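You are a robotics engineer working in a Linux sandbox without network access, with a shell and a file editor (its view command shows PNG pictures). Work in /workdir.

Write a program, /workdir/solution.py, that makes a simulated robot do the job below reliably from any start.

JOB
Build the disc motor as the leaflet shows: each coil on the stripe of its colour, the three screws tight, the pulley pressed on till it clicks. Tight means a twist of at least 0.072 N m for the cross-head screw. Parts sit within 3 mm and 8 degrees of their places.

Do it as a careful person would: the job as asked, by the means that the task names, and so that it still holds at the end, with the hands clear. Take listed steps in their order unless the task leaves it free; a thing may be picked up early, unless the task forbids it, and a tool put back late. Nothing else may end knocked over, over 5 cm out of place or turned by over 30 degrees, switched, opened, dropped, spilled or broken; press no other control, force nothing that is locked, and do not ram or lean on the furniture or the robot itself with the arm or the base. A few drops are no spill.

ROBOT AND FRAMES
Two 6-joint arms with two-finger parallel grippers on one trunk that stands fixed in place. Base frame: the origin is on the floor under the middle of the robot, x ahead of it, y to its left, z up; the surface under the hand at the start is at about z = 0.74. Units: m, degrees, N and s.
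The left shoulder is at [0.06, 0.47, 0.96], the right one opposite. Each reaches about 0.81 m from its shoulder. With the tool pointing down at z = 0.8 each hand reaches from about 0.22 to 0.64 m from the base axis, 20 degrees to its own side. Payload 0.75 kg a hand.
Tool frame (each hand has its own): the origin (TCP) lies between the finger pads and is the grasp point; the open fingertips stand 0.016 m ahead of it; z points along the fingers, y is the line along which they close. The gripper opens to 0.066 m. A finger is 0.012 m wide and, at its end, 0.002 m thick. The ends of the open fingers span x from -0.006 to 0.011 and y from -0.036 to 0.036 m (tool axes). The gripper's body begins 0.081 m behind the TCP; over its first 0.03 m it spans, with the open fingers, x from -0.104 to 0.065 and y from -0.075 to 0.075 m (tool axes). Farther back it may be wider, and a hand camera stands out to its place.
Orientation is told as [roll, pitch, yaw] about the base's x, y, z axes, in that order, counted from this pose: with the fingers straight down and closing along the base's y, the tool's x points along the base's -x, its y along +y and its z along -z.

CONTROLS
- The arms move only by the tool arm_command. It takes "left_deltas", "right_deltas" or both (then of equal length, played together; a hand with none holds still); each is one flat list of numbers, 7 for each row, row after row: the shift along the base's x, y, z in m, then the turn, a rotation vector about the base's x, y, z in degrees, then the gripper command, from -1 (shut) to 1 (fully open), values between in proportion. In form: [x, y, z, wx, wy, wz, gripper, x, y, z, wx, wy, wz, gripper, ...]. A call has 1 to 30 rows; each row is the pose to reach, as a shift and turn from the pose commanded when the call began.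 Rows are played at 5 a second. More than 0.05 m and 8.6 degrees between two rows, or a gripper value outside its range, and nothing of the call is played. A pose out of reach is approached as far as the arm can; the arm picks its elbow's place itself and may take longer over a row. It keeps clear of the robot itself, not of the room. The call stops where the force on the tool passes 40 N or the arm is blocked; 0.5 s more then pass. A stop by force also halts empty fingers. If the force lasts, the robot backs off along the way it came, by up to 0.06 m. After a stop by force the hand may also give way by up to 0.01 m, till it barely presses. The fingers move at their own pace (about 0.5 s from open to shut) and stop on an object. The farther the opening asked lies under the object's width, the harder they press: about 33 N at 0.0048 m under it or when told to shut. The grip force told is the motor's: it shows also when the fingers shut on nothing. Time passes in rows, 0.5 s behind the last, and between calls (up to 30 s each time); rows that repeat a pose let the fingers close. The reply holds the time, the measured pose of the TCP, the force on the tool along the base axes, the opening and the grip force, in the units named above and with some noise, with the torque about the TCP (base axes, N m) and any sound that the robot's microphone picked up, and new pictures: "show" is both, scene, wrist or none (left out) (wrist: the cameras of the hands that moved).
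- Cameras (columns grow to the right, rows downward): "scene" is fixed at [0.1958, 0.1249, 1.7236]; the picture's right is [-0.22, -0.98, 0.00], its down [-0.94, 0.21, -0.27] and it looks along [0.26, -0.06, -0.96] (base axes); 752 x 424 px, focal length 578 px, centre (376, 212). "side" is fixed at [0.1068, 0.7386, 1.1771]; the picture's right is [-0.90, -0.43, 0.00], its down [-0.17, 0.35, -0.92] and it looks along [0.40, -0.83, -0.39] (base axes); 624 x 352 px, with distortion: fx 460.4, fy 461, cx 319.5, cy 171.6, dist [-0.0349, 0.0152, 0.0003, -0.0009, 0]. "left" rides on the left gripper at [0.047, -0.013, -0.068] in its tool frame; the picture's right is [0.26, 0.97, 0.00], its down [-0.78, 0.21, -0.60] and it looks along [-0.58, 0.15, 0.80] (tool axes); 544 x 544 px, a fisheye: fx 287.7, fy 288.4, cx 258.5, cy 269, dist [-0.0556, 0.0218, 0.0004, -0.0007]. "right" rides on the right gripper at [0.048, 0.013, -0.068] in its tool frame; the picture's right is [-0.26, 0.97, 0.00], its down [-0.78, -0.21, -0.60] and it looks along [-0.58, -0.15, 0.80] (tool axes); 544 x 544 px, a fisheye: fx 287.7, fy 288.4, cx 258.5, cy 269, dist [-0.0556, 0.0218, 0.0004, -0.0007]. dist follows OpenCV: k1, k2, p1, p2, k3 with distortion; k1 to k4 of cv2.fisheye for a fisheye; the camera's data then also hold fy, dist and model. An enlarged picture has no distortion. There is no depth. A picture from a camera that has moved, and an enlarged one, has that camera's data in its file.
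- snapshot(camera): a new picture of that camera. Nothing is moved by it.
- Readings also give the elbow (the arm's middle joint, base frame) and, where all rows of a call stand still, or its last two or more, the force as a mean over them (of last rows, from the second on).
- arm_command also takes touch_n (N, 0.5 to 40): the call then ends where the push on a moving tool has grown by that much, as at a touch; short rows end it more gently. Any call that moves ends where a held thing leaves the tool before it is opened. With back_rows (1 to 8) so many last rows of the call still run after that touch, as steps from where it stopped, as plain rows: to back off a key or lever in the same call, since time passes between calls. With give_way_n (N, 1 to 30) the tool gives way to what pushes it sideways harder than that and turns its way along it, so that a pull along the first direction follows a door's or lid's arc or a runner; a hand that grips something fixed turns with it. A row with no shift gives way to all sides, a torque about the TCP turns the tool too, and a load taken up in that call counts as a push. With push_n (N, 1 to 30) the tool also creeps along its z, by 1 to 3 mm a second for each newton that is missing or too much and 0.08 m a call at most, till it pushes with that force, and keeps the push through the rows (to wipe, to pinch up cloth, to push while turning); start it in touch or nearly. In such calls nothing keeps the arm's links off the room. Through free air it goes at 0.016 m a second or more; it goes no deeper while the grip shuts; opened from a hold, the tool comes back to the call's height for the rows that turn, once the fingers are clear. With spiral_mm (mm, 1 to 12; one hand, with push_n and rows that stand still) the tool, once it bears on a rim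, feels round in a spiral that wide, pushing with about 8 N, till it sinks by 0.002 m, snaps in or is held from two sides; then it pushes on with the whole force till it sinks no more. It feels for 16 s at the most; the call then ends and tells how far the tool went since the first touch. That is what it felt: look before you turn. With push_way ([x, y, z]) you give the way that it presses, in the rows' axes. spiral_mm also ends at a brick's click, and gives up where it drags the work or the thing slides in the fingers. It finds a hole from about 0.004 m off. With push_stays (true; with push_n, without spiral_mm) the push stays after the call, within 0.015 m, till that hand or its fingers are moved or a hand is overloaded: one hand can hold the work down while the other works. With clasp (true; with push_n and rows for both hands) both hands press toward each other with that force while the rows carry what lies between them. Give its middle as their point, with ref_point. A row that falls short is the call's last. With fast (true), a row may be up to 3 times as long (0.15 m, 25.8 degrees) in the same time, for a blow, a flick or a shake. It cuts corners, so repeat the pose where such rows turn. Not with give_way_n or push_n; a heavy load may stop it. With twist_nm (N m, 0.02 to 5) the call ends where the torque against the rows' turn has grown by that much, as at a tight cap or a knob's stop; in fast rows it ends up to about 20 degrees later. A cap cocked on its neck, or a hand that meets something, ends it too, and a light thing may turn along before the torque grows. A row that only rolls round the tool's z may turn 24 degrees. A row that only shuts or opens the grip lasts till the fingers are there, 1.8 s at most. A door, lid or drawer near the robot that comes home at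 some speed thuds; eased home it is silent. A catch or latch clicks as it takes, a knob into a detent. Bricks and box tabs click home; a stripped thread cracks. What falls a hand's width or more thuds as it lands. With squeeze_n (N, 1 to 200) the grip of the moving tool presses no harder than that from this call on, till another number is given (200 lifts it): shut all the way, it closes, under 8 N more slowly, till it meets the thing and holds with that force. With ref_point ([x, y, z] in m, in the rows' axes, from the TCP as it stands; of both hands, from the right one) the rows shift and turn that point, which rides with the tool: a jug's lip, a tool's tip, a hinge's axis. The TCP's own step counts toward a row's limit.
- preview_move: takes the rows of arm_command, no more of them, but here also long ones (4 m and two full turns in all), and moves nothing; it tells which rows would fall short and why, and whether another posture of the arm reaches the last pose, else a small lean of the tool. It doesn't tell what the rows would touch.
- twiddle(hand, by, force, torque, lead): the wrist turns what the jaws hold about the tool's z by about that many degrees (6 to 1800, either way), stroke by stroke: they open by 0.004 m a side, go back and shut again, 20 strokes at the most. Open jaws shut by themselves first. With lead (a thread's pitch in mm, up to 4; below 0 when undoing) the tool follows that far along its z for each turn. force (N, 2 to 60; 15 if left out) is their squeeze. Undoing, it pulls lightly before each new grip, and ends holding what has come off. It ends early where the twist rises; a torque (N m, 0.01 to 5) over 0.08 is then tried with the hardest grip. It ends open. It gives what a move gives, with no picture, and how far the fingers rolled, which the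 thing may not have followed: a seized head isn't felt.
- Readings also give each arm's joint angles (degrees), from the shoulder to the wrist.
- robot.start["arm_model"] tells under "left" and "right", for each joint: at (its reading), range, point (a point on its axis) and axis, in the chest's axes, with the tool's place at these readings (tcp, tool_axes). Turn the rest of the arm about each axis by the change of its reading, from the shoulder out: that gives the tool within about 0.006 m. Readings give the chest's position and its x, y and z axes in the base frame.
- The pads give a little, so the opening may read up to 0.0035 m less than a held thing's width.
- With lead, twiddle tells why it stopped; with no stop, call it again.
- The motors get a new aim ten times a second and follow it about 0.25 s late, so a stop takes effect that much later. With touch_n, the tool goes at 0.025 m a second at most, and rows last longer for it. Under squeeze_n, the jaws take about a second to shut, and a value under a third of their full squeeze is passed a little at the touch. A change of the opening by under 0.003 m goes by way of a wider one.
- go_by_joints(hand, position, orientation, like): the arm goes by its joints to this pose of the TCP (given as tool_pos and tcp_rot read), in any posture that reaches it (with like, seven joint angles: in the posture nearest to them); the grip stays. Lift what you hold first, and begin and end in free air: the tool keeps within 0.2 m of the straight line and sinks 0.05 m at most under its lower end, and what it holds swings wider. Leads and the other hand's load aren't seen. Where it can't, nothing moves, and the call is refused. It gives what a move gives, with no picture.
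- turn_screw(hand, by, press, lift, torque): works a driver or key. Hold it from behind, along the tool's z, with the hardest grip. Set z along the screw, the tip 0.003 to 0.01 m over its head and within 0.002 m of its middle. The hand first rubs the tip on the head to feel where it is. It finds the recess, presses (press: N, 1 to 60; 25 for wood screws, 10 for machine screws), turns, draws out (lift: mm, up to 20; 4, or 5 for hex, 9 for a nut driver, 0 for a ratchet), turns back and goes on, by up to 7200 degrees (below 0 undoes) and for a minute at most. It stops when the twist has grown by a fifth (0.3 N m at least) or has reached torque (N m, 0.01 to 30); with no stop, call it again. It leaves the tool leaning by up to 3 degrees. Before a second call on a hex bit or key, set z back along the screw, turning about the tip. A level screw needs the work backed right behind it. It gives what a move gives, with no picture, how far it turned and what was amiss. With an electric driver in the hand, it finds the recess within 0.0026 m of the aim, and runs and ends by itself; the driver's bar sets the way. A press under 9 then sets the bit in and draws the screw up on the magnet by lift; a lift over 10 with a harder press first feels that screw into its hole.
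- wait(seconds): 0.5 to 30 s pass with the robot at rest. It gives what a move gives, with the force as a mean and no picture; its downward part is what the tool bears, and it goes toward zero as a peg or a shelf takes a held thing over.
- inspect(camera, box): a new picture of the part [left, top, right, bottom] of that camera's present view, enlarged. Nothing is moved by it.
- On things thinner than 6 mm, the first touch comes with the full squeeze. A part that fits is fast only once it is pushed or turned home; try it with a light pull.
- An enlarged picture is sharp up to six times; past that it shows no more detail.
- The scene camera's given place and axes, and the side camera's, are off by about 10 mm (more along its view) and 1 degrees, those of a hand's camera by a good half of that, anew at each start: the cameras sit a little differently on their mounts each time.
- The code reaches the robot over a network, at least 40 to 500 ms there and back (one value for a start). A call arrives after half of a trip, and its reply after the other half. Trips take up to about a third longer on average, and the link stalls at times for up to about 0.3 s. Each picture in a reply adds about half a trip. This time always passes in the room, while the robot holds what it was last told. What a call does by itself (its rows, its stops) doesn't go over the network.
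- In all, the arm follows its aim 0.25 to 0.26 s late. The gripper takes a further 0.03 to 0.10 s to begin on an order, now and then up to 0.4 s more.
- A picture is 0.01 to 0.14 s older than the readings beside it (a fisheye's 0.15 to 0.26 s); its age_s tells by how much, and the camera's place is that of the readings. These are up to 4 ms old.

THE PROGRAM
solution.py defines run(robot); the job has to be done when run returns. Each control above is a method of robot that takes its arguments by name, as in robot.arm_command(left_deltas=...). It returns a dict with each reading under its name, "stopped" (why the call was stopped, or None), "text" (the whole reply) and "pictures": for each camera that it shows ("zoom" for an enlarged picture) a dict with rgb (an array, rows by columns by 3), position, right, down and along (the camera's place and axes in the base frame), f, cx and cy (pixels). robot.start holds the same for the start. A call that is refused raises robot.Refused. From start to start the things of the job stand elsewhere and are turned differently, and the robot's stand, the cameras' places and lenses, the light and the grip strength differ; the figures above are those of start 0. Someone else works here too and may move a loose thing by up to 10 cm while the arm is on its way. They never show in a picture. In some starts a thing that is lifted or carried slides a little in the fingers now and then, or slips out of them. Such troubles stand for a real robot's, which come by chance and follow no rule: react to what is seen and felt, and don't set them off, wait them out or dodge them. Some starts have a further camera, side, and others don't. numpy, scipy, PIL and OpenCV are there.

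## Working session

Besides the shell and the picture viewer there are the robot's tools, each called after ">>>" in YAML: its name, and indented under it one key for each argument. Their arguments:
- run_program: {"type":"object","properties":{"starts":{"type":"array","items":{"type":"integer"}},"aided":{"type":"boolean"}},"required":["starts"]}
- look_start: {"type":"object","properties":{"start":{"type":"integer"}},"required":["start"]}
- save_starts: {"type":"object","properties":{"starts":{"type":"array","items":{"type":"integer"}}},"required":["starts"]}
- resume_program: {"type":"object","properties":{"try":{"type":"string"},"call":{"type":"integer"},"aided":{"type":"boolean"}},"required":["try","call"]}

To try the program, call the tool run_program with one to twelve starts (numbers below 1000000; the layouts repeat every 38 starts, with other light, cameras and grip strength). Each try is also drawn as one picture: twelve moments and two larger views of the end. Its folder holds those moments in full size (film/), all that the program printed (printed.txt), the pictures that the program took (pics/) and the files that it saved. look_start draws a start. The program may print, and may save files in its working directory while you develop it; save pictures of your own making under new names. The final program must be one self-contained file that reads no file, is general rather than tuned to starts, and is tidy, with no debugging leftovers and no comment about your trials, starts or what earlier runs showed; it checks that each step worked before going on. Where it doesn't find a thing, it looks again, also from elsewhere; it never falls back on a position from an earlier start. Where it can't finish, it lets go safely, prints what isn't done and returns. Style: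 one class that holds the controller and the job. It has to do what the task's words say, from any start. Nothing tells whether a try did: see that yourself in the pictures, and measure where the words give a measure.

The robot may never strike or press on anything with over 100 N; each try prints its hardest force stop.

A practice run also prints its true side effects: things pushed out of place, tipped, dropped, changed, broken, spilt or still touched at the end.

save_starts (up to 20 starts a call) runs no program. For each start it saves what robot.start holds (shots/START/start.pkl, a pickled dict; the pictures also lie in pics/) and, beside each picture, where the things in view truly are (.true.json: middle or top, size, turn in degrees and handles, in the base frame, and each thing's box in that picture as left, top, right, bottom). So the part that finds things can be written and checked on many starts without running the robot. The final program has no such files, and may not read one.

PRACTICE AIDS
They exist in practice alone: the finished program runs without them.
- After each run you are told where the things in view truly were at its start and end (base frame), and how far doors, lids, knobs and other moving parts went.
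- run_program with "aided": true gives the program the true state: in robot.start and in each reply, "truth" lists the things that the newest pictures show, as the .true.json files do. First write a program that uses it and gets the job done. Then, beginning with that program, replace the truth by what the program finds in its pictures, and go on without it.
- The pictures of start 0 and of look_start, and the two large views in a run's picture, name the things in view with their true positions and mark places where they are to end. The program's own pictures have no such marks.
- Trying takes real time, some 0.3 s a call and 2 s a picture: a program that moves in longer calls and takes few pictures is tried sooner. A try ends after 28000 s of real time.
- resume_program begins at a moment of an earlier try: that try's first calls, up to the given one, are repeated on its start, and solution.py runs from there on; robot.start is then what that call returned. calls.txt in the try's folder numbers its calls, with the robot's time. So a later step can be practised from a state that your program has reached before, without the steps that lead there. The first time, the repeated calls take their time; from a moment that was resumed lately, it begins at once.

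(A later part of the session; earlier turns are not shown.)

```bash
cd /workdir && cat src/p_take.py src/s_job.py src/e_set.py
```

```text
    # ------------------------------------------------------------------------------------------------ taking

    def examine(self, arm, thing):
        """Where a loose part is, as the hand sees it from close by; None if it isn't near where it was."""
        kind, before = thing.kind, thing.at
        view = self.look(arm, before[:3, 3], kind.radius + 16)
        view = view_with(view, screens=np.r_[view.screens, self.known_faces(thing)])
        beside = [at for at in around(before, 3, 3) if span(at[:3, 3], before[:3, 3]) < 10]
        anyhow = [at @ spun(spin) for at in (before, before @ pose(turn(X, 1))) for spin in kind.spins]
        anyhow += [resting(self.base, kind, rot, before[:3, 3]) for rot in attitudes(kind)]
        found = Record(score=0.0)
        for guesses, reach in (([before @ spun(spin) for spin in kind.spins[:2]], 2), (beside, 0.8), (anyhow, min(kind.blob / 2, 12))):
            other = recognise([view], kind, guesses, reach, thing.views)
            found = other if other.score > found.score + 0.02 else found
            self.note('examine', reach, kind.name, arm.hand, other.score, other.count, (other.at - before)[:3, 3], other.at[:3, 2])
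            if found.score > 0.68:
                break
        if found.score < kind.sure:
            return None
        thing.views = thing.views[-4:] + [view]
        return lined_up(kind, right_way_up(kind, found.at, before[:3, 2]), before)

    def widest(self, arm, tool, obstacles, least):
        """The widest opening, of at least so much, for which there is room at a pose."""
        return next((gap for gap in (OPEN, 52, 40) if gap > least and self.room(arm, tool, obstacles, gap) > 5), least)

    def take(self, plan):
        """Picks a part up as planned, unless it turns out to lie otherwise; tells whether it did."""
        arm, thing, kind = plan.arm, plan.thing, plan.thing.kind
        obstacles, nearest = self.obstacles([thing]), apply(inv(plan.take.tool) @ thing.at, kind.hull.corners)[:, 2].min()
        over = self.backed(arm, plan.take.tool, np.clip(TIP[2] - nearest + 18, 28, 46))
        self.take_turn(arm)
        self.travel(arm, over, self.widest(arm, over, obstacles, plan.take.opening))
        seen = self.examine(arm, thing)
        if seen is None:
            self.misses.append(thing.at)
            self.lose(thing, thing.at)
            return False
        tool, change = seen @ inv(thing.at) @ plan.take.tool, offset(seen, thing.at)
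        rest = resting(self.base, kind, seen[:3, :3], seen[:3, 3])
        thing.at = rest if rest[2, 3] > seen[2, 3] - 3 else seen
        spare = min(clearance(self.base, obstacles, shifted(tool, (thing.at - seen)[:3, 3]), plan.take.opening)) + self.leeway
        doubtful = np.linalg.norm(change[:3]) > 10 or np.linalg.norm(change[3:]) > 0.15 or spare < -1.5
        thing.rethinks = (thing.rethinks + 1) * doubtful
        if 0 < thing.rethinks < 3 or spare < -4 or freedom(joints_for(arm, tool)) < -3:
            return False
        point, thing.rethinks = TIP - UP * plan.grip.depth, 0
        self.glide(arm, shifted(tool, UP * 0.5), opening=plan.take.opening)
        self.settle(arm, point, apply(tool, point), 1.0 if kind is SCREW else 1.5, (-1.6, 1.2), 4)
        self.note(' at grip', (apply(tool_of(arm), point) - apply(tool, point)), offset(tool_of(arm), tool)[3:] * 57.3)
        self.grip(arm, plan.grip.width + 3, 0, squeeze_n=200)
        self.note(' gap', arm.gap, plan.grip.width, self.reply[arm.hand + '_finger_force'])
        if arm.gap < 0.6 * plan.grip.width:
            self.grip(arm, plan.take.opening)
            self.glide(arm, over, 18)
            raise RuntimeError("the fingers missed the %s" % kind.name)
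        arm.held, arm.hold = thing, shifted(plan.hold, (inv(tool_of(arm)) @ tool)[:3, 3] * (1, 0, 1))
        thing.at = lined_up(kind, right_way_up(kind, thing.at, (tool @ plan.hold)[:3, 2]), tool @ plan.hold)
        self.glide(arm, true_tool(arm, self.lifted(arm, tool_of(arm), tool[2, 3] + max(30, *kind.rises))))
        self.note(' gap', arm.gap, plan.grip.width)
        return True

    def sight_hold(self, arm, nearby=None):
        """Measures how the hand holds its part, in a close view that it gives back. Faces nearby may hide some of it."""
        kind = arm.held.kind
        close = self.look(arm, apply(tool_of(arm), arm.hold[:3, 3]), kind.radius + 6)
        view = close if nearby is None else view_with(close, screens=np.r_[close.screens, nearby])
        pivot = pose(None, TIP - UP * 3)
        near = [(0, 0, 0), (4, 0, 1.5), (-4, 0, 1.5), (4, 0, -1.5), (-4, 0, -1.5), (12, 0, 0), (-12, 0, 0)]
        for moves in (near, list(product((0, -15, 15, -35, 35, -60, 60), (0, -4, 4), (0, -5, 5, 10)))):
            guesses = [view.tool @ pivot @ pose(turn(Y, pitch), (x, 0, z)) @ inv(pivot) @ arm.hold for pitch, x, z in moves]
            firm = firmness((2, 0.7, 2), np.array((2, 4, 2)) * (1 if moves is near else 2.5), view.tool[:3, :3])
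            found = best_fit(kind.shape, guesses, [view], firm, (3, 1.6, 0.9) if moves is near else (4, 3, 2, 1.4, 0.9), 400)
            self.note(' hold', found.score, found.count, offset(inv(view.tool) @ found.at, arm.hold) * DEG)
            if found.score > 0.5:
                break
        if found.score > 0.3:
            arm.hold = inv(view.tool) @ found.at
        return close

    # ------------------------------------------------------------------------------------------------ the job

    def open_points(self, slots):
        return [slot for slot in slots if slot.thing is None or slot.kind in (SCREW, PULLEY) and not slot.fast]

    def fasten(self, slots):
        if slots[0].kind is PULLEY:
            return self.press(slots[0])
        high = [slot for slot in slots if slot.cross is None]
        return self.run_down(high[0]) if high else self.tighten(slots)

    def advance(self, slots):
        """Does the next thing that a step of the leaflet needs."""
        for arm in self.arms:
            if arm.held:
                self.put_aside(arm)
        empty = [slot for slot in slots if slot.thing is None]
        if not empty:
            return self.fasten(self.open_points(slots))
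        things = [thing for thing in self.things if not thing.fitted and any(slot.kind is thing.kind for slot in empty)]
        plans = [self.best_plan(thing, [slot for slot in empty if slot.kind is thing.kind]) for thing in things if thing.at is not None]
        plan = min(plans + [Record(cost=math.inf)], key=lambda plan: plan.cost)
        missing = [thing for thing in things if thing.at is None]
        if missing and (plan.cost == math.inf or missing[0].last is not None):
            return self.search(missing[0], empty)
        if plan.cost == math.inf:
            self.leeway = min(self.leeway + 2.5, 5)
            self.lose(things[0], things[0].at)
            raise RuntimeError("no grip is found for the %s" % things[0].kind.name)
        self.note('PLAN', plan.thing.kind.name, plan.arm.hand, plan.cost, (inv(self.base) @ plan.thing.at)[:3, 3].round(), 'tilt', int(angle(plan.thing.at[:3, 2], UP)), 'w', plan.grip.width, np.degrees(joints_for(plan.arm, plan.take.tool)).round(), np.degrees(joints_for(plan.arm, plan.end.tool)).round(), plan.end.slot.name if plan.end.slot else (inv(self.base) @ plan.end.seat)[:3, 3].round())
        if self.take(plan):
            self.deliver(plan)
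            self.leeway = 0.0

    def complete(self, slots):
        """Works at a step of the leaflet till it is done, taking setbacks as they come."""
        for _ in range(10 + 6 * len(slots)):
            if not self.open_points(slots):
                return
            try:
                self.advance(slots)
            except Exception as setback:
                print("Setback:", setback)
        if self.open_points(slots):
            raise RuntimeError("too many setbacks")

    def withdraw(self):
        """Sets down whatever is still held, and takes both hands away from the work."""
        for arm in sorted(self.arms, key=lambda arm: arm.held is None) * 2:
            try:
                if arm.held:
                    self.put_aside(arm)
                self.park(arm)
            except Exception as setback:
                print("Setback:", setback)

    def build(self):
        try:
            self.take_stock(self.survey())
            for slots in self.steps:
                self.complete(slots)
        except Exception as failure:
            print("Giving up:", failure)
        self.withdraw()
        left = [slot.name + (" (in, but not fast)" if slot.thing else "") for slots in self.steps for slot in self.open_points(slots)]
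        print("Not done: " + ", ".join(left) if left else "The motor is built.")


# ---------------------------------------------------------------------------------------------------- the parts


FLIP = pose(turn(X, 180))


def make_grip(way, point, width, depth, cost=0.0):
    """The fingers close on a point of a part, along its y turned by way, and their tips reach that deep past it. A point
    under the part's middle is taken from below."""
    down = FINGERS_DOWN if point[2] > 0 else np.eye(3)
    return Record(at=pose(turn(UP, way) @ down, point), width=width, depth=depth, cost=cost)


def end_grips(height, width, *depths):
    return [make_grip(0, (0, 0, side * height), width, depth, k) for side in (1, -1) for k, depth in enumerate(depths)]


def holding(grip, pitch, slant=0, twist=0):
    """The tool's pose in the part's frame, pitched about the line along which the fingers close. The part comes round
    from a slant or a twist of that line as they shut."""
    return grip.at @ pose(turn(UP, twist) @ turn(X, slant) @ turn(Y, pitch)) @ pose(None, UP * grip.depth - TIP)


def make_kind(name, shape, paint, grips, **traits):
    """A kind of part. It fits its place again after a turn by period (0: by any angle) and, if it flips, upside down.
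    It shows as a blob of some radius at one of some heights, in its homes or loose; it may lean, lie, and be spun in ways
    that look different. Let go at a tilt of up to rights, it falls upright. Taken up, it has to rise straight through
    some heights."""
    corners = shape.faces.reshape(-1, 3)
    usual = dict(period=0, flips=False, lies=False, lean=28, spins=(0,), heights=(9,), homes=(), sure=0.42, pitches=60, rights=33,
                 rises=(0,))
    return Record(name=name, shape=shape, paint=paint, grips=grips, dots=dots(shape, 2.5), foot=corners[:, 2].min(),
                  hull=hull(np.unique(corners.round(2), axis=0)), top=corners[:, 2].max(),
                  radius=np.linalg.norm(corners, axis=1).max(), **{**usual, **traits})


COIL_GRIPS = [make_grip(way, (0, 0, height), width, 8, cost) for height in (8.6, -8.6)
              for way, width, cost in ((0, 23.8, 0), (90, 26, 0.3), (50, 27.9, 1.5), (130, 27.9, 1.5))]
COILS = {paint: make_kind(name + " coil", coil_shape(paint), paint, COIL_GRIPS, period=180, lies=True, spins=(0, 45, 90, 135),
                          blob=13, heights=(12,)) for paint, name in ((RED, "red"), (YELLOW, "yellow"), (BLUE, "blue"))}
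BEARING = make_kind("bearing", bearing_shape(), ANY, end_grips(2.5, 30, 2.5, 1), flips=True, lean=18, blob=15,
                    homes=[spun(0, (x, 115, 12)) for x in (-65, -125)], pitches=45)
SLEEVE = make_kind("sleeve", sleeve_shape(), BRASS, end_grips(1.5, 18, 3.5), flips=True, lies=True, blob=9)
PULLEY = make_kind("pulley", pulley_shape(), ORANGE, end_grips(6.5, 32, 7), flips=True, lies=True, blob=16, heights=(13,))
SCREW = make_kind("screw", screw_shape(), ANY, [make_grip(0, (0, 0, 7.6), 9.2, 3), make_grip(0, (0, 0, 7.6), 9.2, 1.2, 1),
                                                make_grip(0, (0, 0, -6), 5, 3, 3)],
                  lies=True, lean=60, blob=6, heights=(4, 16), pitches=85, rights=3)
ROTOR = make_kind("rotor", rotor_shape(), DARK, [make_grip(0, (0, 0, 44), 7.6, 6)], lean=24, spins=(0, 22), blob=50,
                  heights=(31,), homes=[spun(0, (-90, 214.5, 38))], pitches=55, rights=3)
PLATE = make_kind("plate", plate_shape(), ANY, [make_grip(way, (38, 0, 2.7), 15.8, 4) for way in (0, 180)], period=120, lean=7,
                  spins=range(0, 120, 20), blob=30, heights=(7,), homes=[spun(0, (25, -190, 14))], sure=0.3, pitches=45, rights=8)
DRIVER = make_kind("screwdriver", driver_shape(), ANY, [make_grip(way, (0, 0, 28), width, 10, cost) for way, width, cost in
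                                                       ((0, 32.2, 0), (90, 35.5, 1), (45, 36.5, 5), (135, 36.5, 5))],
                   period=180, lies=True, lean=4, blob=17, heights=(90, 16), homes=[spun(9.5, (-115, -235, 48))], rights=-1,
                   rises=(0, 60))
KIT = [DRIVER, ROTOR, PLATE, BEARING, BEARING, PULLEY, *COILS.values(), *COILS.values(), SLEEVE, SCREW, SCREW, SCREW]


def make_slot(name, kind, seat, entry, until, hover=12, mouth=None):
    """A part's place in the base's frame. The part enters it entry higher, is brought to hover over that, and may be let
    go until higher than its place. A narrow one is found by the shape round its mouth."""
    return Record(name=name, kind=kind, seat=seat, entry=entry, until=until, hover=hover, mouth=mouth, thing=None, run=0.0,
                  cross=None, bitten=False, turned=0.0, fast=False)


HOLDER = make_slot("the screwdriver", DRIVER, DRIVER.homes[0], 43, 12, mouth=holder_shape())
THREAD = 2180  # degrees by which a screw turns from where its thread takes to where its head bears


def leaflet_steps(stripes):
    """The places of the parts, step by step."""
    return [[make_slot("the lower bearing", BEARING, spun(0, UP * 11.5), 5, 3)],
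            [make_slot("the %s at %d degrees" % (COILS[paint].name, way), COILS[paint], spun(way + 90, polar(38, way, 21.3)), 18.3, 5)
             for way, paint in zip(CORES, stripes)],
            [make_slot("the rotor", ROTOR, spun(0, UP * 38.3), 9, 2)],
            [make_slot("the sleeve", SLEEVE, spun(0, UP * 56.2), 41.6, 12)],
            [make_slot("the plate", PLATE, spun(0, UP * 60), 3, 1, 33)],
            [make_slot("the screw at %d degrees" % way, SCREW, spun(way, polar(64, way, 60)), 15.9, 9, mouth=post_top_shape())
             for way in POSTS],
            [make_slot("the upper bearing", BEARING, spun(0, UP * 68.1), 27.7, 4.4)],
            [make_slot("the pulley", PULLEY, spun(0, UP * 83.5), 15.8, 3)]]


def right_way_up(kind, at, up=UP):
    return at @ FLIP if kind.flips and at[:3, 2] @ up < 0 else at


def turns(kind):
    return range(0, 360, kind.period or 15)


def lined_up(kind, seat, at):
    """Of the poses in which a part fits a seat, the one that is turned least from its present pose."""
    local = inv(seat) @ at
    yaw = heading(swing(local[:3, 2], UP) @ local[:3, 0])
    return seat @ spun(yaw - wrap(yaw, kind.period) if kind.period else yaw)


def resting(base, kind, rot, point):
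    """The pose, with these axes and over this point, in which a part touches the board or the table."""
    corners = kind.hull.corners @ rot.T + (point[0], point[1], 0)
    return pose(rot, (point[0], point[1], (ground(base, corners) - corners[:, 2]).max()))


def flattened(at):
    """The nearest pose in which a part stands or lies flat."""
    axis = at[:3, 2]
    return pose(swing(axis, axis * (UP if abs(axis[2]) > 0.7 else (1, 1, 0))) @ at[:3, :3], at[:3, 3])


def settled(base, kind, at):
    """The pose that a part falls into when it is let go on the ground."""
    return resting(base, kind, flattened(right_way_up(kind, at))[:3, :3], at[:3, 3])


def misfit(kind, at, seat):
    """How high a part is over its seat, how far beside it, and by how many degrees it is turned from it."""
    d = offset(at, lined_up(kind, seat, at))
    return d[2], math.hypot(d[0], d[1]), math.degrees(np.linalg.norm(d[3:]))
```

```bash
cd /workdir && sed -n 480,580p runs/035_start67/notes.txt | cut -c1-200
```

```text
548 t1101  slot 0.29 347 [6.02 0.97 1.45] 0.31 [4.31 2.17 2.08] [ 0.58 -0.44  0.49]
548 t1101 CHECKPOINT 
552 t1112 found plate [ -53. -279.   -7.] [-0.09 -0.64  0.77]
552 t1112 CHECKPOINT 
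552 t1112 PLAN plate right 3.48 [ -53. -279.   -7.] tilt 39 w 15.8 [ -4. -47.  98.  35.  30. 131.] [ 30. -36.  58.   1.  67. -29.] the plate
555 t1126 examine 2 plate right -0.02 189 [-2.03 -1.54  1.45] [-0.19 -0.66  0.73]
555 t1126 examine 0.8 plate right 0.01 181 [ 5.82 -7.82 -0.2 ] [-0.19 -0.77  0.62]
555 t1126 examine 12 plate right 0.09 132 [ 5.81  3.5  -2.64] [ 0.03 -1.    0.06]
555 t1126 CHECKPOINT 
560 t1143 found plate [ 91. 278.  -7.] [0.09 0.36 0.93]
560 t1143 CHECKPOINT 
560 t1143 SETBACK RuntimeError('no grip is found for the plate') 
560 t1143 CHECKPOINT 
565 t1169 found plate [  25. -158.   14.] [-0.  0.  1.]
565 t1169 CHECKPOINT 
565 t1169 PLAN plate right 0.01 [  25. -158.   14.] tilt 0 w 15.8 [ 17. -39.  75.   2.  54.  23.] [ 30. -36.  58.   1.  67. -29.] the plate
568 t1178 examine 2 plate right 0.04 185 [ 2.71 -0.64  0.23] [-0.  0.  1.]
568 t1178 examine 0.8 plate right 0.05 201 [ 9.37 -3.37 -0.12] [ 0. -0.  1.]
568 t1178 examine 12 plate right 0.05 185 [ 4.15 -0.83 -0.22] [-0. -0.  1.]
568 t1178 CHECKPOINT 
572 t1190 found plate [-86. 283. -10.] [0.01 0.37 0.93]
572 t1190 CHECKPOINT 
572 t1190 PLAN plate left 59.88 [-86. 283. -10.] tilt 22 w 15.8 [-45. -27.  53.  -1.  62.  45.] [-38. -29.  60.   2.  73.   4.] [-125.  380.   -5.]
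575 t1201 examine 2 plate left -0.0 214 [-0.25 -0.54  0.11] [0.1  0.38 0.92]
575 t1201 examine 0.8 plate left 0.02 212 [-3.18 -8.07 -1.24] [0.05 0.58 0.81]
575 t1201 examine 12 plate left 0.1 195 [ 0.14 -6.4  19.73] [ 0. -0. -1.]
575 t1201 CHECKPOINT 
579 t1213 found plate [  18. -164.   14.] [-0. -0.  1.]
579 t1213 CHECKPOINT 
579 t1213 PLAN plate right 0.01 [  18. -164.   14.] tilt 0 w 15.8 [ 17. -40.  77.   2.  53.  27.] [ 30. -36.  58.   1.  67. -29.] the plate
582 t1222 examine 2 plate right 0.03 192 [1.23 0.27 0.11] [ 0. -0.  1.]
582 t1222 examine 0.8 plate right 0.05 197 [-3.73 -9.97  0.11] [ 0. -0.  1.]
582 t1222 examine 12 plate right 0.05 191 [ 4.75  1.83 -0.09] [-0. -0.  1.]
582 t1222 CHECKPOINT 
603 t1270 SETBACK RuntimeError('a plate is nowhere to be seen') 
603 t1270 CHECKPOINT 
608 t1289 found plate [ 87. 272.  -4.] [0.08 0.44 0.9 ]
608 t1289 CHECKPOINT 
608 t1289 PLAN plate left 68.65 [ 87. 272.  -4.] tilt 26 w 15.8 [-24. -11.  40. -69.  36.  69.] [-22. -28.  63. -36.  55. 102.] [ -5. 380.  -3.]
611 t1299 examine 2 plate left 0.03 209 [-1.36  2.14  0.07] [0.07 0.44 0.89]
611 t1299 examine 0.8 plate left 0.03 209 [ -3.59 -10.06  -0.57] [0.09 0.44 0.89]
611 t1299 examine 12 plate left 0.19 136 [-5.23  3.18 22.43] [0.12 0.1  0.99]
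611 t1299 CHECKPOINT 
615 t1310 found plate [  25. -161.   14.] [-0.  0.  1.]
```

```bash
cd /workdir && grep -n "PLAN plate" runs/035_start67/notes.txt | head -3; awk '$1>=484 && $1<=549' runs/035_start67/notes.txt | cut -c1-200; sed -n 1,142p src/d_kit.py | grep -n -A22 "def plate_shape\|def base_shape\|def post_top"
```

```text
420:478 t997 PLAN plate right 0.02 [  25. -190.   14.] tilt 0 w 15.8 [  9. -38.  74.   2.  54. -50.] [ 30. -36.  58.   1.  67. -29.] the plate
461:525 t1067 PLAN plate right 0.02 [ 1. -1. 66.] tilt 0 w 15.8 [ 30. -36.  58.   1.  67. -27.] [ 30. -36.  58.   1.  67. -29.] the plate
484:552 t1112 PLAN plate right 3.48 [ -53. -279.   -7.] tilt 39 w 15.8 [ -4. -47.  98.  35.  30. 131.] [ 30. -36.  58.   1.  67. -29.] the plate
484 t1011  gap 15.1 15.8 22.2
485 t1013  gap 15.1 15.8
486 t1013  hold 0.54 198 [ 0.84  0.94  2.5   0.59  4.14 -0.89]
488 t1018  hold 0.61 195 [-0.68 -0.49 -1.51 -1.24 -2.45  0.38]
489 t1018  work 0.74 0.75 446 [ 1.05 -0.35  0.11 -0.1   0.31 -0.3 ]
491 t1022      settle [0.21 1.63 0.97] [1.32 0.   0.77] [1.04 0.   4.18] [1. 1. 1.]
492 t1024      settle [-3.   -1.08 -3.06] [0.54 0.   2.36] [-0.22 -0.    0.49] [1. 1. 1.]
493 t1025      settle [-1.04 -0.01 -0.87] [0.5  0.   0.67] [ 3.57  0.   -2.07] [1.9 1.  1. ]
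494 t1026      settle [-1.2  -1.79 -4.07] [0.96 0.   0.93] [0.3  1.7  0.14] [1.  1.  1.3]
494 t1026  over [1.32 0.24 2.89] [-0.66 -0.19 -0.14]
495 t1028    dip [ 2.32  0.47 -0.48] [-0.1 -1.2  0.8]
496 t1029    dip [ 2.82  0.71 -0.88] [-0.9  0.   2.1]
498 t1031  hold 0.58 203 [ 0.07  0.13 -1.25 -0.32 -1.79  0.08]
499 t1031  work 0.74 0.83 384 [ 0.91 -0.8   0.04 -0.25  0.45 -0.29]
501 t1035      settle [1.5  0.86 1.63] [0.26 0.   1.29] [0.  0.  1.5] [1. 1. 1.]
502 t1037      settle [-1.68 -0.56  0.45] [0.34 0.   1.85] [0.38 0.04 0.75] [1. 1. 1.]
503 t1038      settle [-1.17  0.16  2.  ] [0.72 0.   1.44] [0.5  0.03 0.06] [1.   1.15 1.  ]
504 t1040      settle [-1.24  0.97  2.09] [1.45 0.   1.11] [1.01 0.21 0.71] [1.  1.3 1.3]
505 t1041      settle [-0.96  0.96  2.33] [1.3  0.   0.95] [0.5  0.14 0.08] [1.   1.45 1.  ]
506 t1042      settle [-1.05  1.24  1.98] [1.6  0.   0.78] [ 0.8   0.56 -0.79] [1.  1.6 1.3]
506 t1042  over [ 3.06 -0.11  4.39] [-0.88 -1.27 -0.65]
507 t1044    dip [ 3.57 -0.38 -0.47] [-10.9  -6.6   0.3]
508 t1045    dip [ 4.5  -0.21 -0.56] [-10.7  -5.9   2.9]
510 t1047  hold 0.57 199 [ 0.13 -0.4  -0.9  -0.66 -1.24  0.41]
511 t1047  work 0.72 0.82 366 [ 0.87 -0.83  0.04 -0.37  0.39 -0.33]
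513 t1051      settle [1.16 1.91 1.87] [1.06 0.   1.48] [ 0.49 -0.    3.54] [1. 1. 1.]
514 t1052      settle [-4.21 -1.39 -4.28] [0.93 0.   3.25] [ 0.74 -0.    0.34] [1. 1. 1.]
515 t1054      settle [-2.2 -0.5 -2.1] [0.68 0.   1.61] [-0.08  0.    0.27] [1.  1.  1.3]
516 t1055      settle [-1.24  0.78 -2.54] [1.31 0.   0.03] [1.   2.16 0.  ] [1.9 1.  1.6]
517 t1056      settle [-2.21  0.34 -1.66] [1.42 0.   1.28] [-0.02  0.   -1.28] [1. 1. 1.]
518 t1058      settle [-2.89  0.04 -2.39] [1.51 0.   1.83] [ 1.13 -0.   -0.04] [1.9 1.  1.3]
518 t1058  over [2.29 0.62 4.88] [-1.31 -0.09 -0.25]
519 t1059    dip [ 2.13 -0.09 -1.03] [-2.8 -2.4  0.6]
520 t1061    dip [ 2.36 -0.07 -1.42] [-0.2  0.4  4.9]
525 t1067  slot 0.31 340 [5.55 1.06 1.35] 0.33 [4.9  1.62 1.46] [ 0.63 -0.8   0.21]
525 t1067 CHECKPOINT 
525 t1067 PLAN plate right 0.02 [ 1. -1. 66.] tilt 0 w 15.8 [ 30. -36.  58.   1.  67. -27.] [ 30. -36.  58.   1.  67. -29.] the plate
527 t1069 examine 2 plate right 0.54 190 [ 3.91  0.43 -3.02] [-0.01 -0.01  1.  ]
527 t1069 examine 0.8 plate right 0.54 190 [ 3.83  0.35 -2.84] [-0.01 -0.01  1.  ]
527 t1069 examine 12 plate right 0.54 191 [ 3.95  0.46 -3.07] [-0.01 -0.01  1.  ]
528 t1074  at grip [-0.05  0.29 -1.09] [-0.28  0.02  0.12]
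529 t1076  gap 15.4 15.8 21.9
530 t1078  gap 15.4 15.8
531 t1078  hold 0.61 202 [ 0.08  0.12 -1.27 -0.52 -0.12  0.22]
533 t1080  hold 0.6 205 [-0.03  0.12  0.11  0.    0.02 -0.02]
534 t1080  work 0.71 0.82 390 [ 0.88 -0.4   0.07 -0.04  0.39 -0.31]
536 t1085      settle [ 0.98 -0.14  0.73] [0.61 0.   0.57] [ 0.38 -0.    3.52] [1. 1. 1.]
537 t1086      settle [-1.3  -1.24 -1.71] [0.43 0.   1.32] [ 0.49 -0.    0.02] [1. 1. 1.]
538 t1088      settle [-0.77 -0.1  -2.77] [0.3  0.   0.19] [2.13 0.9  0.  ] [1.  1.  1.3]
539 t1089      settle [-0.72  0.28 -0.45] [0.6  0.   0.35] [ 1.39  0.   -1.08] [1. 1. 1.]
540 t1090      settle [-0.03  0.82  0.38] [0.73 0.   0.3 ] [ 2.16  0.   11.79] [1.  1.  1.3]
541 t1092      settle [-2.99 -1.73 -3.4 ] [0.06 0.   2.59] [ 0.   -0.    0.24] [1. 1. 1.]
541 t1092  over [3.22 1.19 7.83] [-1.06 -0.57 -0.12]
542 t1093    dip [ 2.72 -0.24 -1.05] [7.1 3.6 1.9]
543 t1094    dip [ 3.17 -0.16 -1.14] [-7.6 -3.9  1.1]
548 t1101  slot 0.29 347 [6.02 0.97 1.45] 0.31 [4.31 2.17 2.08] [ 0.58 -0.44  0.49]
548 t1101 CHECKPOINT 
17:def base_shape(stripes=(ANY,) * 6):
18-    pieces = [lathe([(75, 0), (74.7, 12), (16.2, 12), (15.2, 11), (15.2, 7), (6.9, 7), (6.9, 0)], PLAIN, 64, quiet=(0, 6))]
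19-    for way in POSTS:
20-        pieces.append(lathe([(7, 12), (7, 60), (4.75, 60), (4.75, 62.4), (4.15, 63), (2.7, 63), (2.7, 50)], PLAIN, 20,
21-                            polar(64, way), (2, 3, 6)))
22-    for way, paint in zip(CORES, stripes):
23-        core = loft([oblong(38 - h, 38 + h, -h, h, z) for h, z in ((3.7, 12), (3.7, 28), (2.5, 30.3), (0, 30.3))], ANY)
24-        pieces.append(placed(joined(core, mark(oblong(27, 72, -8, 8, 12.15), paint, PLAIN)), spun(way)))
25-    return joined(*pieces)
26-
27-
28-def coil_shape(paint):
29-    def flange(z, bevel=0.0):
30-        return ring(13.94 - bevel, z, 24, half=(13 - bevel, 11.93 - bevel))
31-    bore = [ring(9, z, 24, half=(4.13, 4.13)) for z in (9.28, -9.28)]
32-    rings = bore + [flange(-9.28, 0.4), flange(-8.88), flange(-8.1), ring(10, -8.1, 24), ring(10, 8.1, 24), flange(8.1),
33-                    flange(8.88), flange(9.28, 0.4)] + bore[:1]
34-    hole = oblong(-4.13, 4.13, -4.13, 4.13, 9.45)
35-    strip = joined(mark(oblong(-11.83, 11.83, -5.22, 5.22, 9.43), PLAIN, paint), surface([hole[[0, 1, 2]], hole[[0, 2, 3]]]))
36-    return joined(loft(rings, [paint] * 5 + [WIRE] + [paint] * 3 + [ANY], (0, 2, 3, 4, 5, 6, 7, 8, 9)), strip)
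37-
38-
39-def bearing_shape():
--
81:def plate_shape():
82-    hub = lathe([(10.5, 3), (10.5, 0), (21.9, 0), (21.9, 9.9), (15.8, 9.9), (15.2, 9.2), (15.2, 3), (10.5, 3)], PLAIN,
83-                quiet=(0, 5, 6))
84-    return joined(hub, *(placed(lug_shape(), spun(way, polar(64, way))) for way in POSTS))
85-
86-
87:def post_top_shape():
88-    """A post with the plate's arm on it."""
89-    return joined(lug_shape(), lathe([(7, -48), (7, 0)], PLAIN, 20, quiet=(0, 1)),
90-                  lathe([(4, 3), (2.77, 3), (2.77, -5)], ANY, 20, quiet=(0, 2)))
91-
92-
93-def holder_shape():
94-    """The screwdriver's holder, from the middle of the screwdriver in it."""
95-    return lathe([(0, -48), (14, -48), (14, -3), (4.05, -3), (4.05, -30)], [PLAIN] * 3 + [ANY], 24, quiet=(0, 4))
96-
97-
98-def driver_shape():
99-    """The screwdriver, tip down, from the middle of its length. Its blades lie along x and y."""
100-    way = ring(1, 0)
101-    squarish = way / (abs(way) ** 2.72).sum(1, keepdims=True) ** (1 / 2.72) * (1.05, 1, 1)
102-    shaft = [way * r + UP * z for r, z in ((0, -46.4), (1, -46.4), (3, -42.7), (3, -31.5), (3, -3.2))]
103-    handle = [squarish * r + UP * z for r, z in ((11.6, -3.2), (13.1, -1.2), (12.2, 3.8), (12.2, 7.4), (13.5, 11), (15.3, 17),
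104-                                                 (15.95, 25), (16, 39.3), (15.2, 42.3), (9.7, 45.9), (0, 47.9))]
105-    return loft(shaft + handle, [ANY, DARK, DARK, ANY] + [RED] * 4 + [DARK] * 4 + [RED] * 3, (0, 1, 2, 5, 6, 7, 9, 10, 11, 13, 14, 15))
106-
107-
108-BOARD_EDGES = (-170, 110, -285, 285)  # in the frame of the base
109-
```

```bash
cd /workdir && cat src/c_arm.py && cat src/o_plan.py
```

```text
# ---------------------------------------------------------------------------------------------------- arms

JOINT_AXES = np.eye(3)[[2, 1, 1, 0, 1, 0]]  # azimuth, shoulder, elbow, forearm roll, wrist pitch, wrist roll
JOINT_RANGE = np.radians([[-170, -175, 0, -172, -100, -173], [170, -9.5, 162, 172, 124, 173]])
FLANGE = np.array([[0.0, 0, 1], [0, 1, 0], [-1, 0, 0]])
FINGERS_DOWN = np.diag([-1.0, 1, -1])
# Spreads of what the readings don't tell: the zero of each joint, the arm's foot and the camera's mount.
DOUBT = np.r_[np.radians([0.3, 0.6, 0.6, 2, 2, 2]), 25, 25, 8, np.radians([1.2, 1.2, 4]), 7, 7, 7, np.radians([0.7] * 3)]
TIP = np.array([3.0, 0, 16])  # the middle of the fingertips in the tool's frame
OPEN = 66.0


def make_arm(hand, start):
    model = start["arm_model"][hand]
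    shoulder, elbow, wrist = (np.array(model["point"][k]) * 1000 for k in (1, 3, 5))
    links = np.linalg.norm([elbow - shoulder, wrist - elbow, np.array(model["tcp"]) * 1000 - wrist], axis=1)
    read = read_pose(start, hand)
    return Record(hand=hand, shoulder=shoulder + np.array(start["chest position"]) * 1000, links=links,
                  errors=np.zeros(len(DOUBT)), sightings=[], camera=inv(read) @ make_view(start["pictures"][hand], 1).told,
                  white=np.full(3, 110.0), read=read, aim=None, sag=np.zeros(6), opening=OPEN,
                  gap=OPEN, held=None, hold=None, width=0.0)


def read_pose(reply, hand):
    rot = Rotation.from_euler("xyz", reply[hand + "_tcp_rot"], degrees=True).as_matrix()
    return pose(rot @ FINGERS_DOWN, np.array(reply[hand + "_tool_pos"]) * 1000)


def frames(arm, q):
    """The tool's pose as it would be read, and a point and the direction of each joint's axis."""
    rot, at, points, axes = np.eye(3), arm.shoulder, [], []
    for turned, axis, link in zip(q, JOINT_AXES, (0, arm.links[0], arm.links[1], 0, 0, arm.links[2])):
        points.append(at)
        axes.append(rot @ axis)
        rot = rot @ cv2.Rodrigues(axis * turned)[0]
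        at = at + rot[:, 0] * link
    return pose(rot @ FLANGE, at), np.array(points), np.array(axes)


def joints(arm, tool):
    a, b, c = arm.links
    w = tool[:3, 3] - c * tool[:3, 2] - arm.shoulder
    d = min(np.linalg.norm(w), a + b - 1e-3)
    azimuth = math.atan2(w[1], w[0])
    lift = -math.atan2(w[2], math.hypot(w[0], w[1])) - math.acos(max(-1, min(1, (a * a + d * d - b * b) / (2 * a * d))))
    elbow = math.acos(max(-1, min(1, (d * d - a * a - b * b) / (2 * a * b))))
    ca, sa, ce, se = math.cos(azimuth), math.sin(azimuth), math.cos(lift + elbow), math.sin(lift + elbow)
    m = np.array([[ca * ce, sa * ce, -se], [-sa, ca, 0], [ca * se, sa * se, ce]]) @ tool[:3, :3] @ FLANGE.T
    return np.array([azimuth, lift, elbow, math.atan2(m[1, 0], -m[2, 0]), math.acos(max(-1, min(1, m[0, 0]))),
                     math.atan2(m[0, 1], m[0, 2])])


def footing(arm, errors):
    return nudge(pose(None, arm.shoulder), errors[6:12]) @ pose(None, -arm.shoulder)


def true_tool(arm, q, errors=None):
    """Where the tool is when the joints read q."""
    errors = arm.errors if errors is None else errors
    return footing(arm, errors) @ frames(arm, q + errors[:6])[0]


def true_camera(arm, errors=None):
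    """The camera's pose in the tool's frame."""
    return nudge(arm.camera, (arm.errors if errors is None else errors)[12:])


def joints_for(arm, tool):
    """What the joints read when the tool truly is at this pose."""
    return joints(arm, inv(footing(arm, arm.errors)) @ tool) - arm.errors[:6]


def tool_of(arm):
    return true_tool(arm, joints(arm, arm.read))


def aim_for(arm, q, way=0.0):
    """The pose to command for joint readings q: against gravity, and against friction in joints that move some way."""
    reach = span(frames(arm, q)[0][:3, 3], arm.shoulder)
    sag, friction = (0, -0.0023 * reach, -0.48, 0, 0, 0), (0.08, 0.2 + 0.0013 * reach, 0.42, 0.18, 0.26, 0.15)
    return frames(arm, q + arm.sag + np.radians(sag) + np.radians(friction) * way)[0]


def freedom(q):
    """By about how many degrees the joints are inside the range in which the arm moves well, clear of the trunk."""
    _, lift, elbow, roll, pitch, spin = np.degrees(q)
    ahead = 303 * (math.cos(q[1]) + math.cos(q[1] + q[2])) * math.cos(q[0])
    return min(-lift - 10, lift + 150, elbow - 14, 147 - elbow, 97 - abs(roll), pitch - 10, 117 - pitch, 167 - abs(spin),
               (ahead - 140) / 6)


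def strain(q):
    """How awkward a posture is for fine work."""
    _, lift, elbow, roll, pitch, spin = np.degrees(q)
    return ((max(0, 60 - elbow) / 17) ** 2 + (max(0, 35 - pitch) / 12) ** 2 + (roll / 45) ** 2 + (spin / 150) ** 4
            + (max(0, lift + 16) / 5) ** 2)


def tool_axes(azimuth, tilt, spin=0.0):
    """A tool that points down, leans its fingers by tilt towards the azimuth and is spun about its own axis."""
    return turn(UP, azimuth) @ turn(Y, -tilt) @ FINGERS_DOWN @ turn(UP, spin)


def calibrate(arm):
    """Finds the errors that best explain all sightings of the base and of the hand's own fingers."""
    def misses(scaled):
        errors = scaled * DOUBT
        camera = true_camera(arm, errors)
        return np.concatenate([scaled] + [
            s.weight @ offset((np.eye(4) if s.q is None else true_tool(arm, s.q, errors)) @ camera @ s.seen, s.truth)
            for s in arm.sightings])
    arm.errors = least_squares(misses, arm.errors / DOUBT, loss="soft_l1", f_scale=2.5, max_nfev=8).x * DOUBT


def register(arm, view):
    """Places a view of the hand's camera, and the fingers that hide parts of it, by the arm's present calibration."""
    view.tool = true_tool(arm, view.q)
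    view.at, view.white = view.tool @ true_camera(arm) @ view.lens, arm.white
    view.screens = apply(view.tool, finger_shape(view.gap, whole=True).faces)
    return view


def sighting(view, found, truth, slack, q=None):
    """A fitted pose as the camera saw it, weighted by the fit's own spread and a slack on top of it."""
    spread = np.linalg.inv(found.info + np.eye(6) * 1e-6) * 4 + np.linalg.inv(slack)
    return Record(q=q, seen=view.lens @ inv(view.at) @ found.at, truth=truth, weight=np.linalg.cholesky(np.linalg.inv(spread)).T)



    # ------------------------------------------------------------------------------------------------ planning

    def effort(self, arm, tool):
        if tool[2, 2] > -0.3:
            return math.inf
        q = joints_for(arm, tool)
        return strain(q) + (angle(tool[:3, 2], -UP) / 30) ** 2 if freedom(q) > 0 else math.inf

    def crowding(self, tool, gap, obstacles):
        """What it costs that the hand comes near to things at a pose and on its way there."""
        near, least = clearance(self.base, obstacles, tool, gap), np.array([-0.5, 2]) - self.leeway
        if all(near > least):
            near = np.minimum(near, clearance(self.base, obstacles, tool @ pose(None, -UP * 15), gap))
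        return (max(0, 3.5 - near[0]) / 1.5) ** 2 + (max(0, 12 - near[1]) / 4) ** 2 if all(near > least) else math.inf

    def seatings(self, slots):
        """Gives the ways in which an arm can take a part, held so, to one of these slots."""
        def endings(arm, hold):
            ends = [Record(slot=slot, seat=self.base @ slot.seat @ spun(way)) for slot in slots for way in turns(slot.kind)]
            for end in ends:
                end.tool = shifted(end.seat, UP * end.slot.until) @ inv(hold)
                end.cost = self.effort(arm, end.tool)
            return ends
        return endings

    def reach(self, arm, point, tilt):
        rot = tool_axes(heading(point - arm.shoulder), tilt)
        return self.effort(arm, pose(rot, point - rot @ TIP))

    def free_spots(self, thing, seat, arm):
        """Places with room to set a thing down, and what it costs for this arm to take it on from there to a seat."""
        kind, obstacles = thing.kind, self.obstacles([thing])
        points = apply(self.base, grid_of(np.arange(-145, 100, 20), np.arange(-380, 400, 20), 0)).reshape(-1, 3)
        points[:, 2] = ground(self.base, points)
        foot = 20 if kind is ROTOR else kind.radius
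        room = np.minimum(*(cKDTree(some[:, :2]).query(points[:, :2])[0] - size
                            for some, size in ((obstacles, foot), (obstacles[obstacles[:, 2] > BOARD + 15], kind.radius))))
        free = (room > 14) & (abs(off_board(self.base, points)) > foot + 8)
        seated = {tilt: self.reach(arm, seat + UP * kind.top, tilt) for tilt in (5, 15, 25, 35)}
        spots = [Record(point=point, cost=min(self.reach(arm, point + UP * kind.top * 1.5, tilt) / 2 + min(cost, 12)
                                              for tilt, cost in seated.items()) + (max(0, 40 - spare) / 15) ** 2)
                 for point, spare in zip(points[free], room[free])]
        return [spot for spot in spots if spot.cost < 30 and span(spot.point, thing.at[:3, 3]) > 30]

    def stagings(self, thing, slots, taker):
        """Gives the ways in which an arm can set a part, held so, down where and how the taker can go on with it: upright,
        or lying with its top towards the taker."""
        kind, tables = thing.kind, {}
        spots = self.free_spots(thing, apply(self.base, slots[0].seat[:3, 3]), taker)
        rots = np.array([tool_axes(way, tilt) for way in range(0, 360, 15) for tilt in range(-50, 55, 5)])
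        for arm in self.arms:
            tables[arm.hand] = chosen = []
            for spot in sorted(spots, key=lambda spot: spot.cost + min(self.reach(arm, spot.point + UP * kind.top * 1.5, t) for t in (10, 30))):
                if len(chosen) < 5 and all(span(spot.point, other.point) > 50 for other, _ in chosen):
                    chosen.append((spot, np.array([self.effort(arm, pose(rot, spot.point + UP * (kind.top + 15))) for rot in rots])))

        def endings(arm, hold):
            axes, ends = rots @ hold[:3, 2], []
            tilts = np.degrees(np.arccos(np.clip(abs(axes[:, 2]) if kind.flips else axes[:, 2], -1, 1)))
            for spot, efforts in tables[arm.hand]:
                towards = axes @ unit((taker.shoulder - spot.point) * (1, 1, 0))
                lying = 11 + 6 * (1 - (abs(towards) if kind.flips else towards)) + ((tilts - 90) / 12) ** 2
                outlook = np.where(tilts <= kind.rights, (tilts / 24) ** 2, np.where(kind.lies & (abs(tilts - 90) < 20), lying, np.inf))
                costs = spot.cost + efforts / 2 + outlook
                for k in np.argsort(costs)[:6]:
                    seat = resting(self.base, kind, rots[k] @ hold[:3, :3], spot.point)
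                    ends.append(Record(slot=None, seat=seat, tool=shifted(seat, UP) @ inv(hold), cost=costs[k], onward=spot.cost))
            return ends
        return endings

    def ending(self, ends, gap, obstacles):
        return cheapest(ends, lambda end: self.crowding(end.tool, gap + 5, obstacles), 14)

    def plan(self, thing, endings, pitches, skews=((0, 0),), without=None):
        """The best way to take a thing up and bring it to one of the endings, if there is any."""
        kind, obstacles, options = thing.kind, self.obstacles([thing, without]), []
        for arm, grip, pitch in product(self.arms, kind.grips, range(-pitches, pitches + 1, 5)):
            tools = [thing.at @ spun(way) @ holding(grip, pitch, *skew) for way in turns(kind) for skew in skews]
            efforts = [max(self.effort(arm, shifted(tool, UP * rise)) for rise in kind.rises) for tool in tools]
            takes = [Record(cost=effort / 2 + (14 - play) / 8, tool=tool, opening=grip.width + play + np.max(skews) / 5)
                     for tool, effort in zip(tools, efforts) if effort < 40 for play in (14, 8)]
            if takes:
                hold = right_way_up(kind, inv(holding(grip, pitch)), -UP)
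                ends = endings(arm, hold)
                least = min(take.cost for take in takes) + min([end.cost for end in ends] + [math.inf])
                options.append(Record(cost=least + min(abs(pitch) / 40, 1.6) ** 2 + grip.cost, least=least, arm=arm, grip=grip,
                                      hold=hold, takes=takes, ends=ends, endings=endings, thing=thing))

        def extra(option):
            option.take = cheapest(option.takes, lambda take: self.crowding(take.tool, take.opening, obstacles), 14 * len(skews))
            if option.take.cost == math.inf:
                return math.inf
            option.end = self.ending(option.ends, option.grip.width, obstacles)
            return option.take.cost + option.end.cost - option.least
        return cheapest(options, extra, 150)

    def relay(self, thing, slots, taker, skews):
        """The best way to bring a thing to a free spot, with the cost of the way on from there."""
        kind = thing.kind
        plan = self.plan(thing, self.stagings(thing, slots, taker), 120 if kind.lies else kind.pitches, skews)
        if plan.cost < math.inf:
            there = Record(kind=kind, at=settled(self.base, kind, plan.end.seat))
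            onward = self.plan(there, self.seatings(slots), kind.pitches, without=thing).cost
            plan.cost += min(onward, 25 + plan.end.onward) - plan.end.onward + 2 + 6 * thing.relays + 20 * (kind.rights < 10)
        return plan

    def best_plan(self, thing, slots):
        """Straight to its slot where that is easy, else by way of a free spot; with a skew grip if nothing else will do."""
        twists = (0, 13, -13, 25, -25) if thing.kind.period else (0, 7)
        for skews in ([(0, 0)], [(14, 0), (-14, 0)], [(26, 0), (-26, 0)], list(product((0, 8, -8, 19, -19, 33, -33), twists))):
            plan = self.plan(thing, self.seatings(slots), thing.kind.pitches, skews)
            if plan.cost > 7:
                plan = min([plan] + [self.relay(thing, slots, arm, skews) for arm in self.arms], key=lambda plan: plan.cost)
            if plan.cost < math.inf:
                break
        return plan
```

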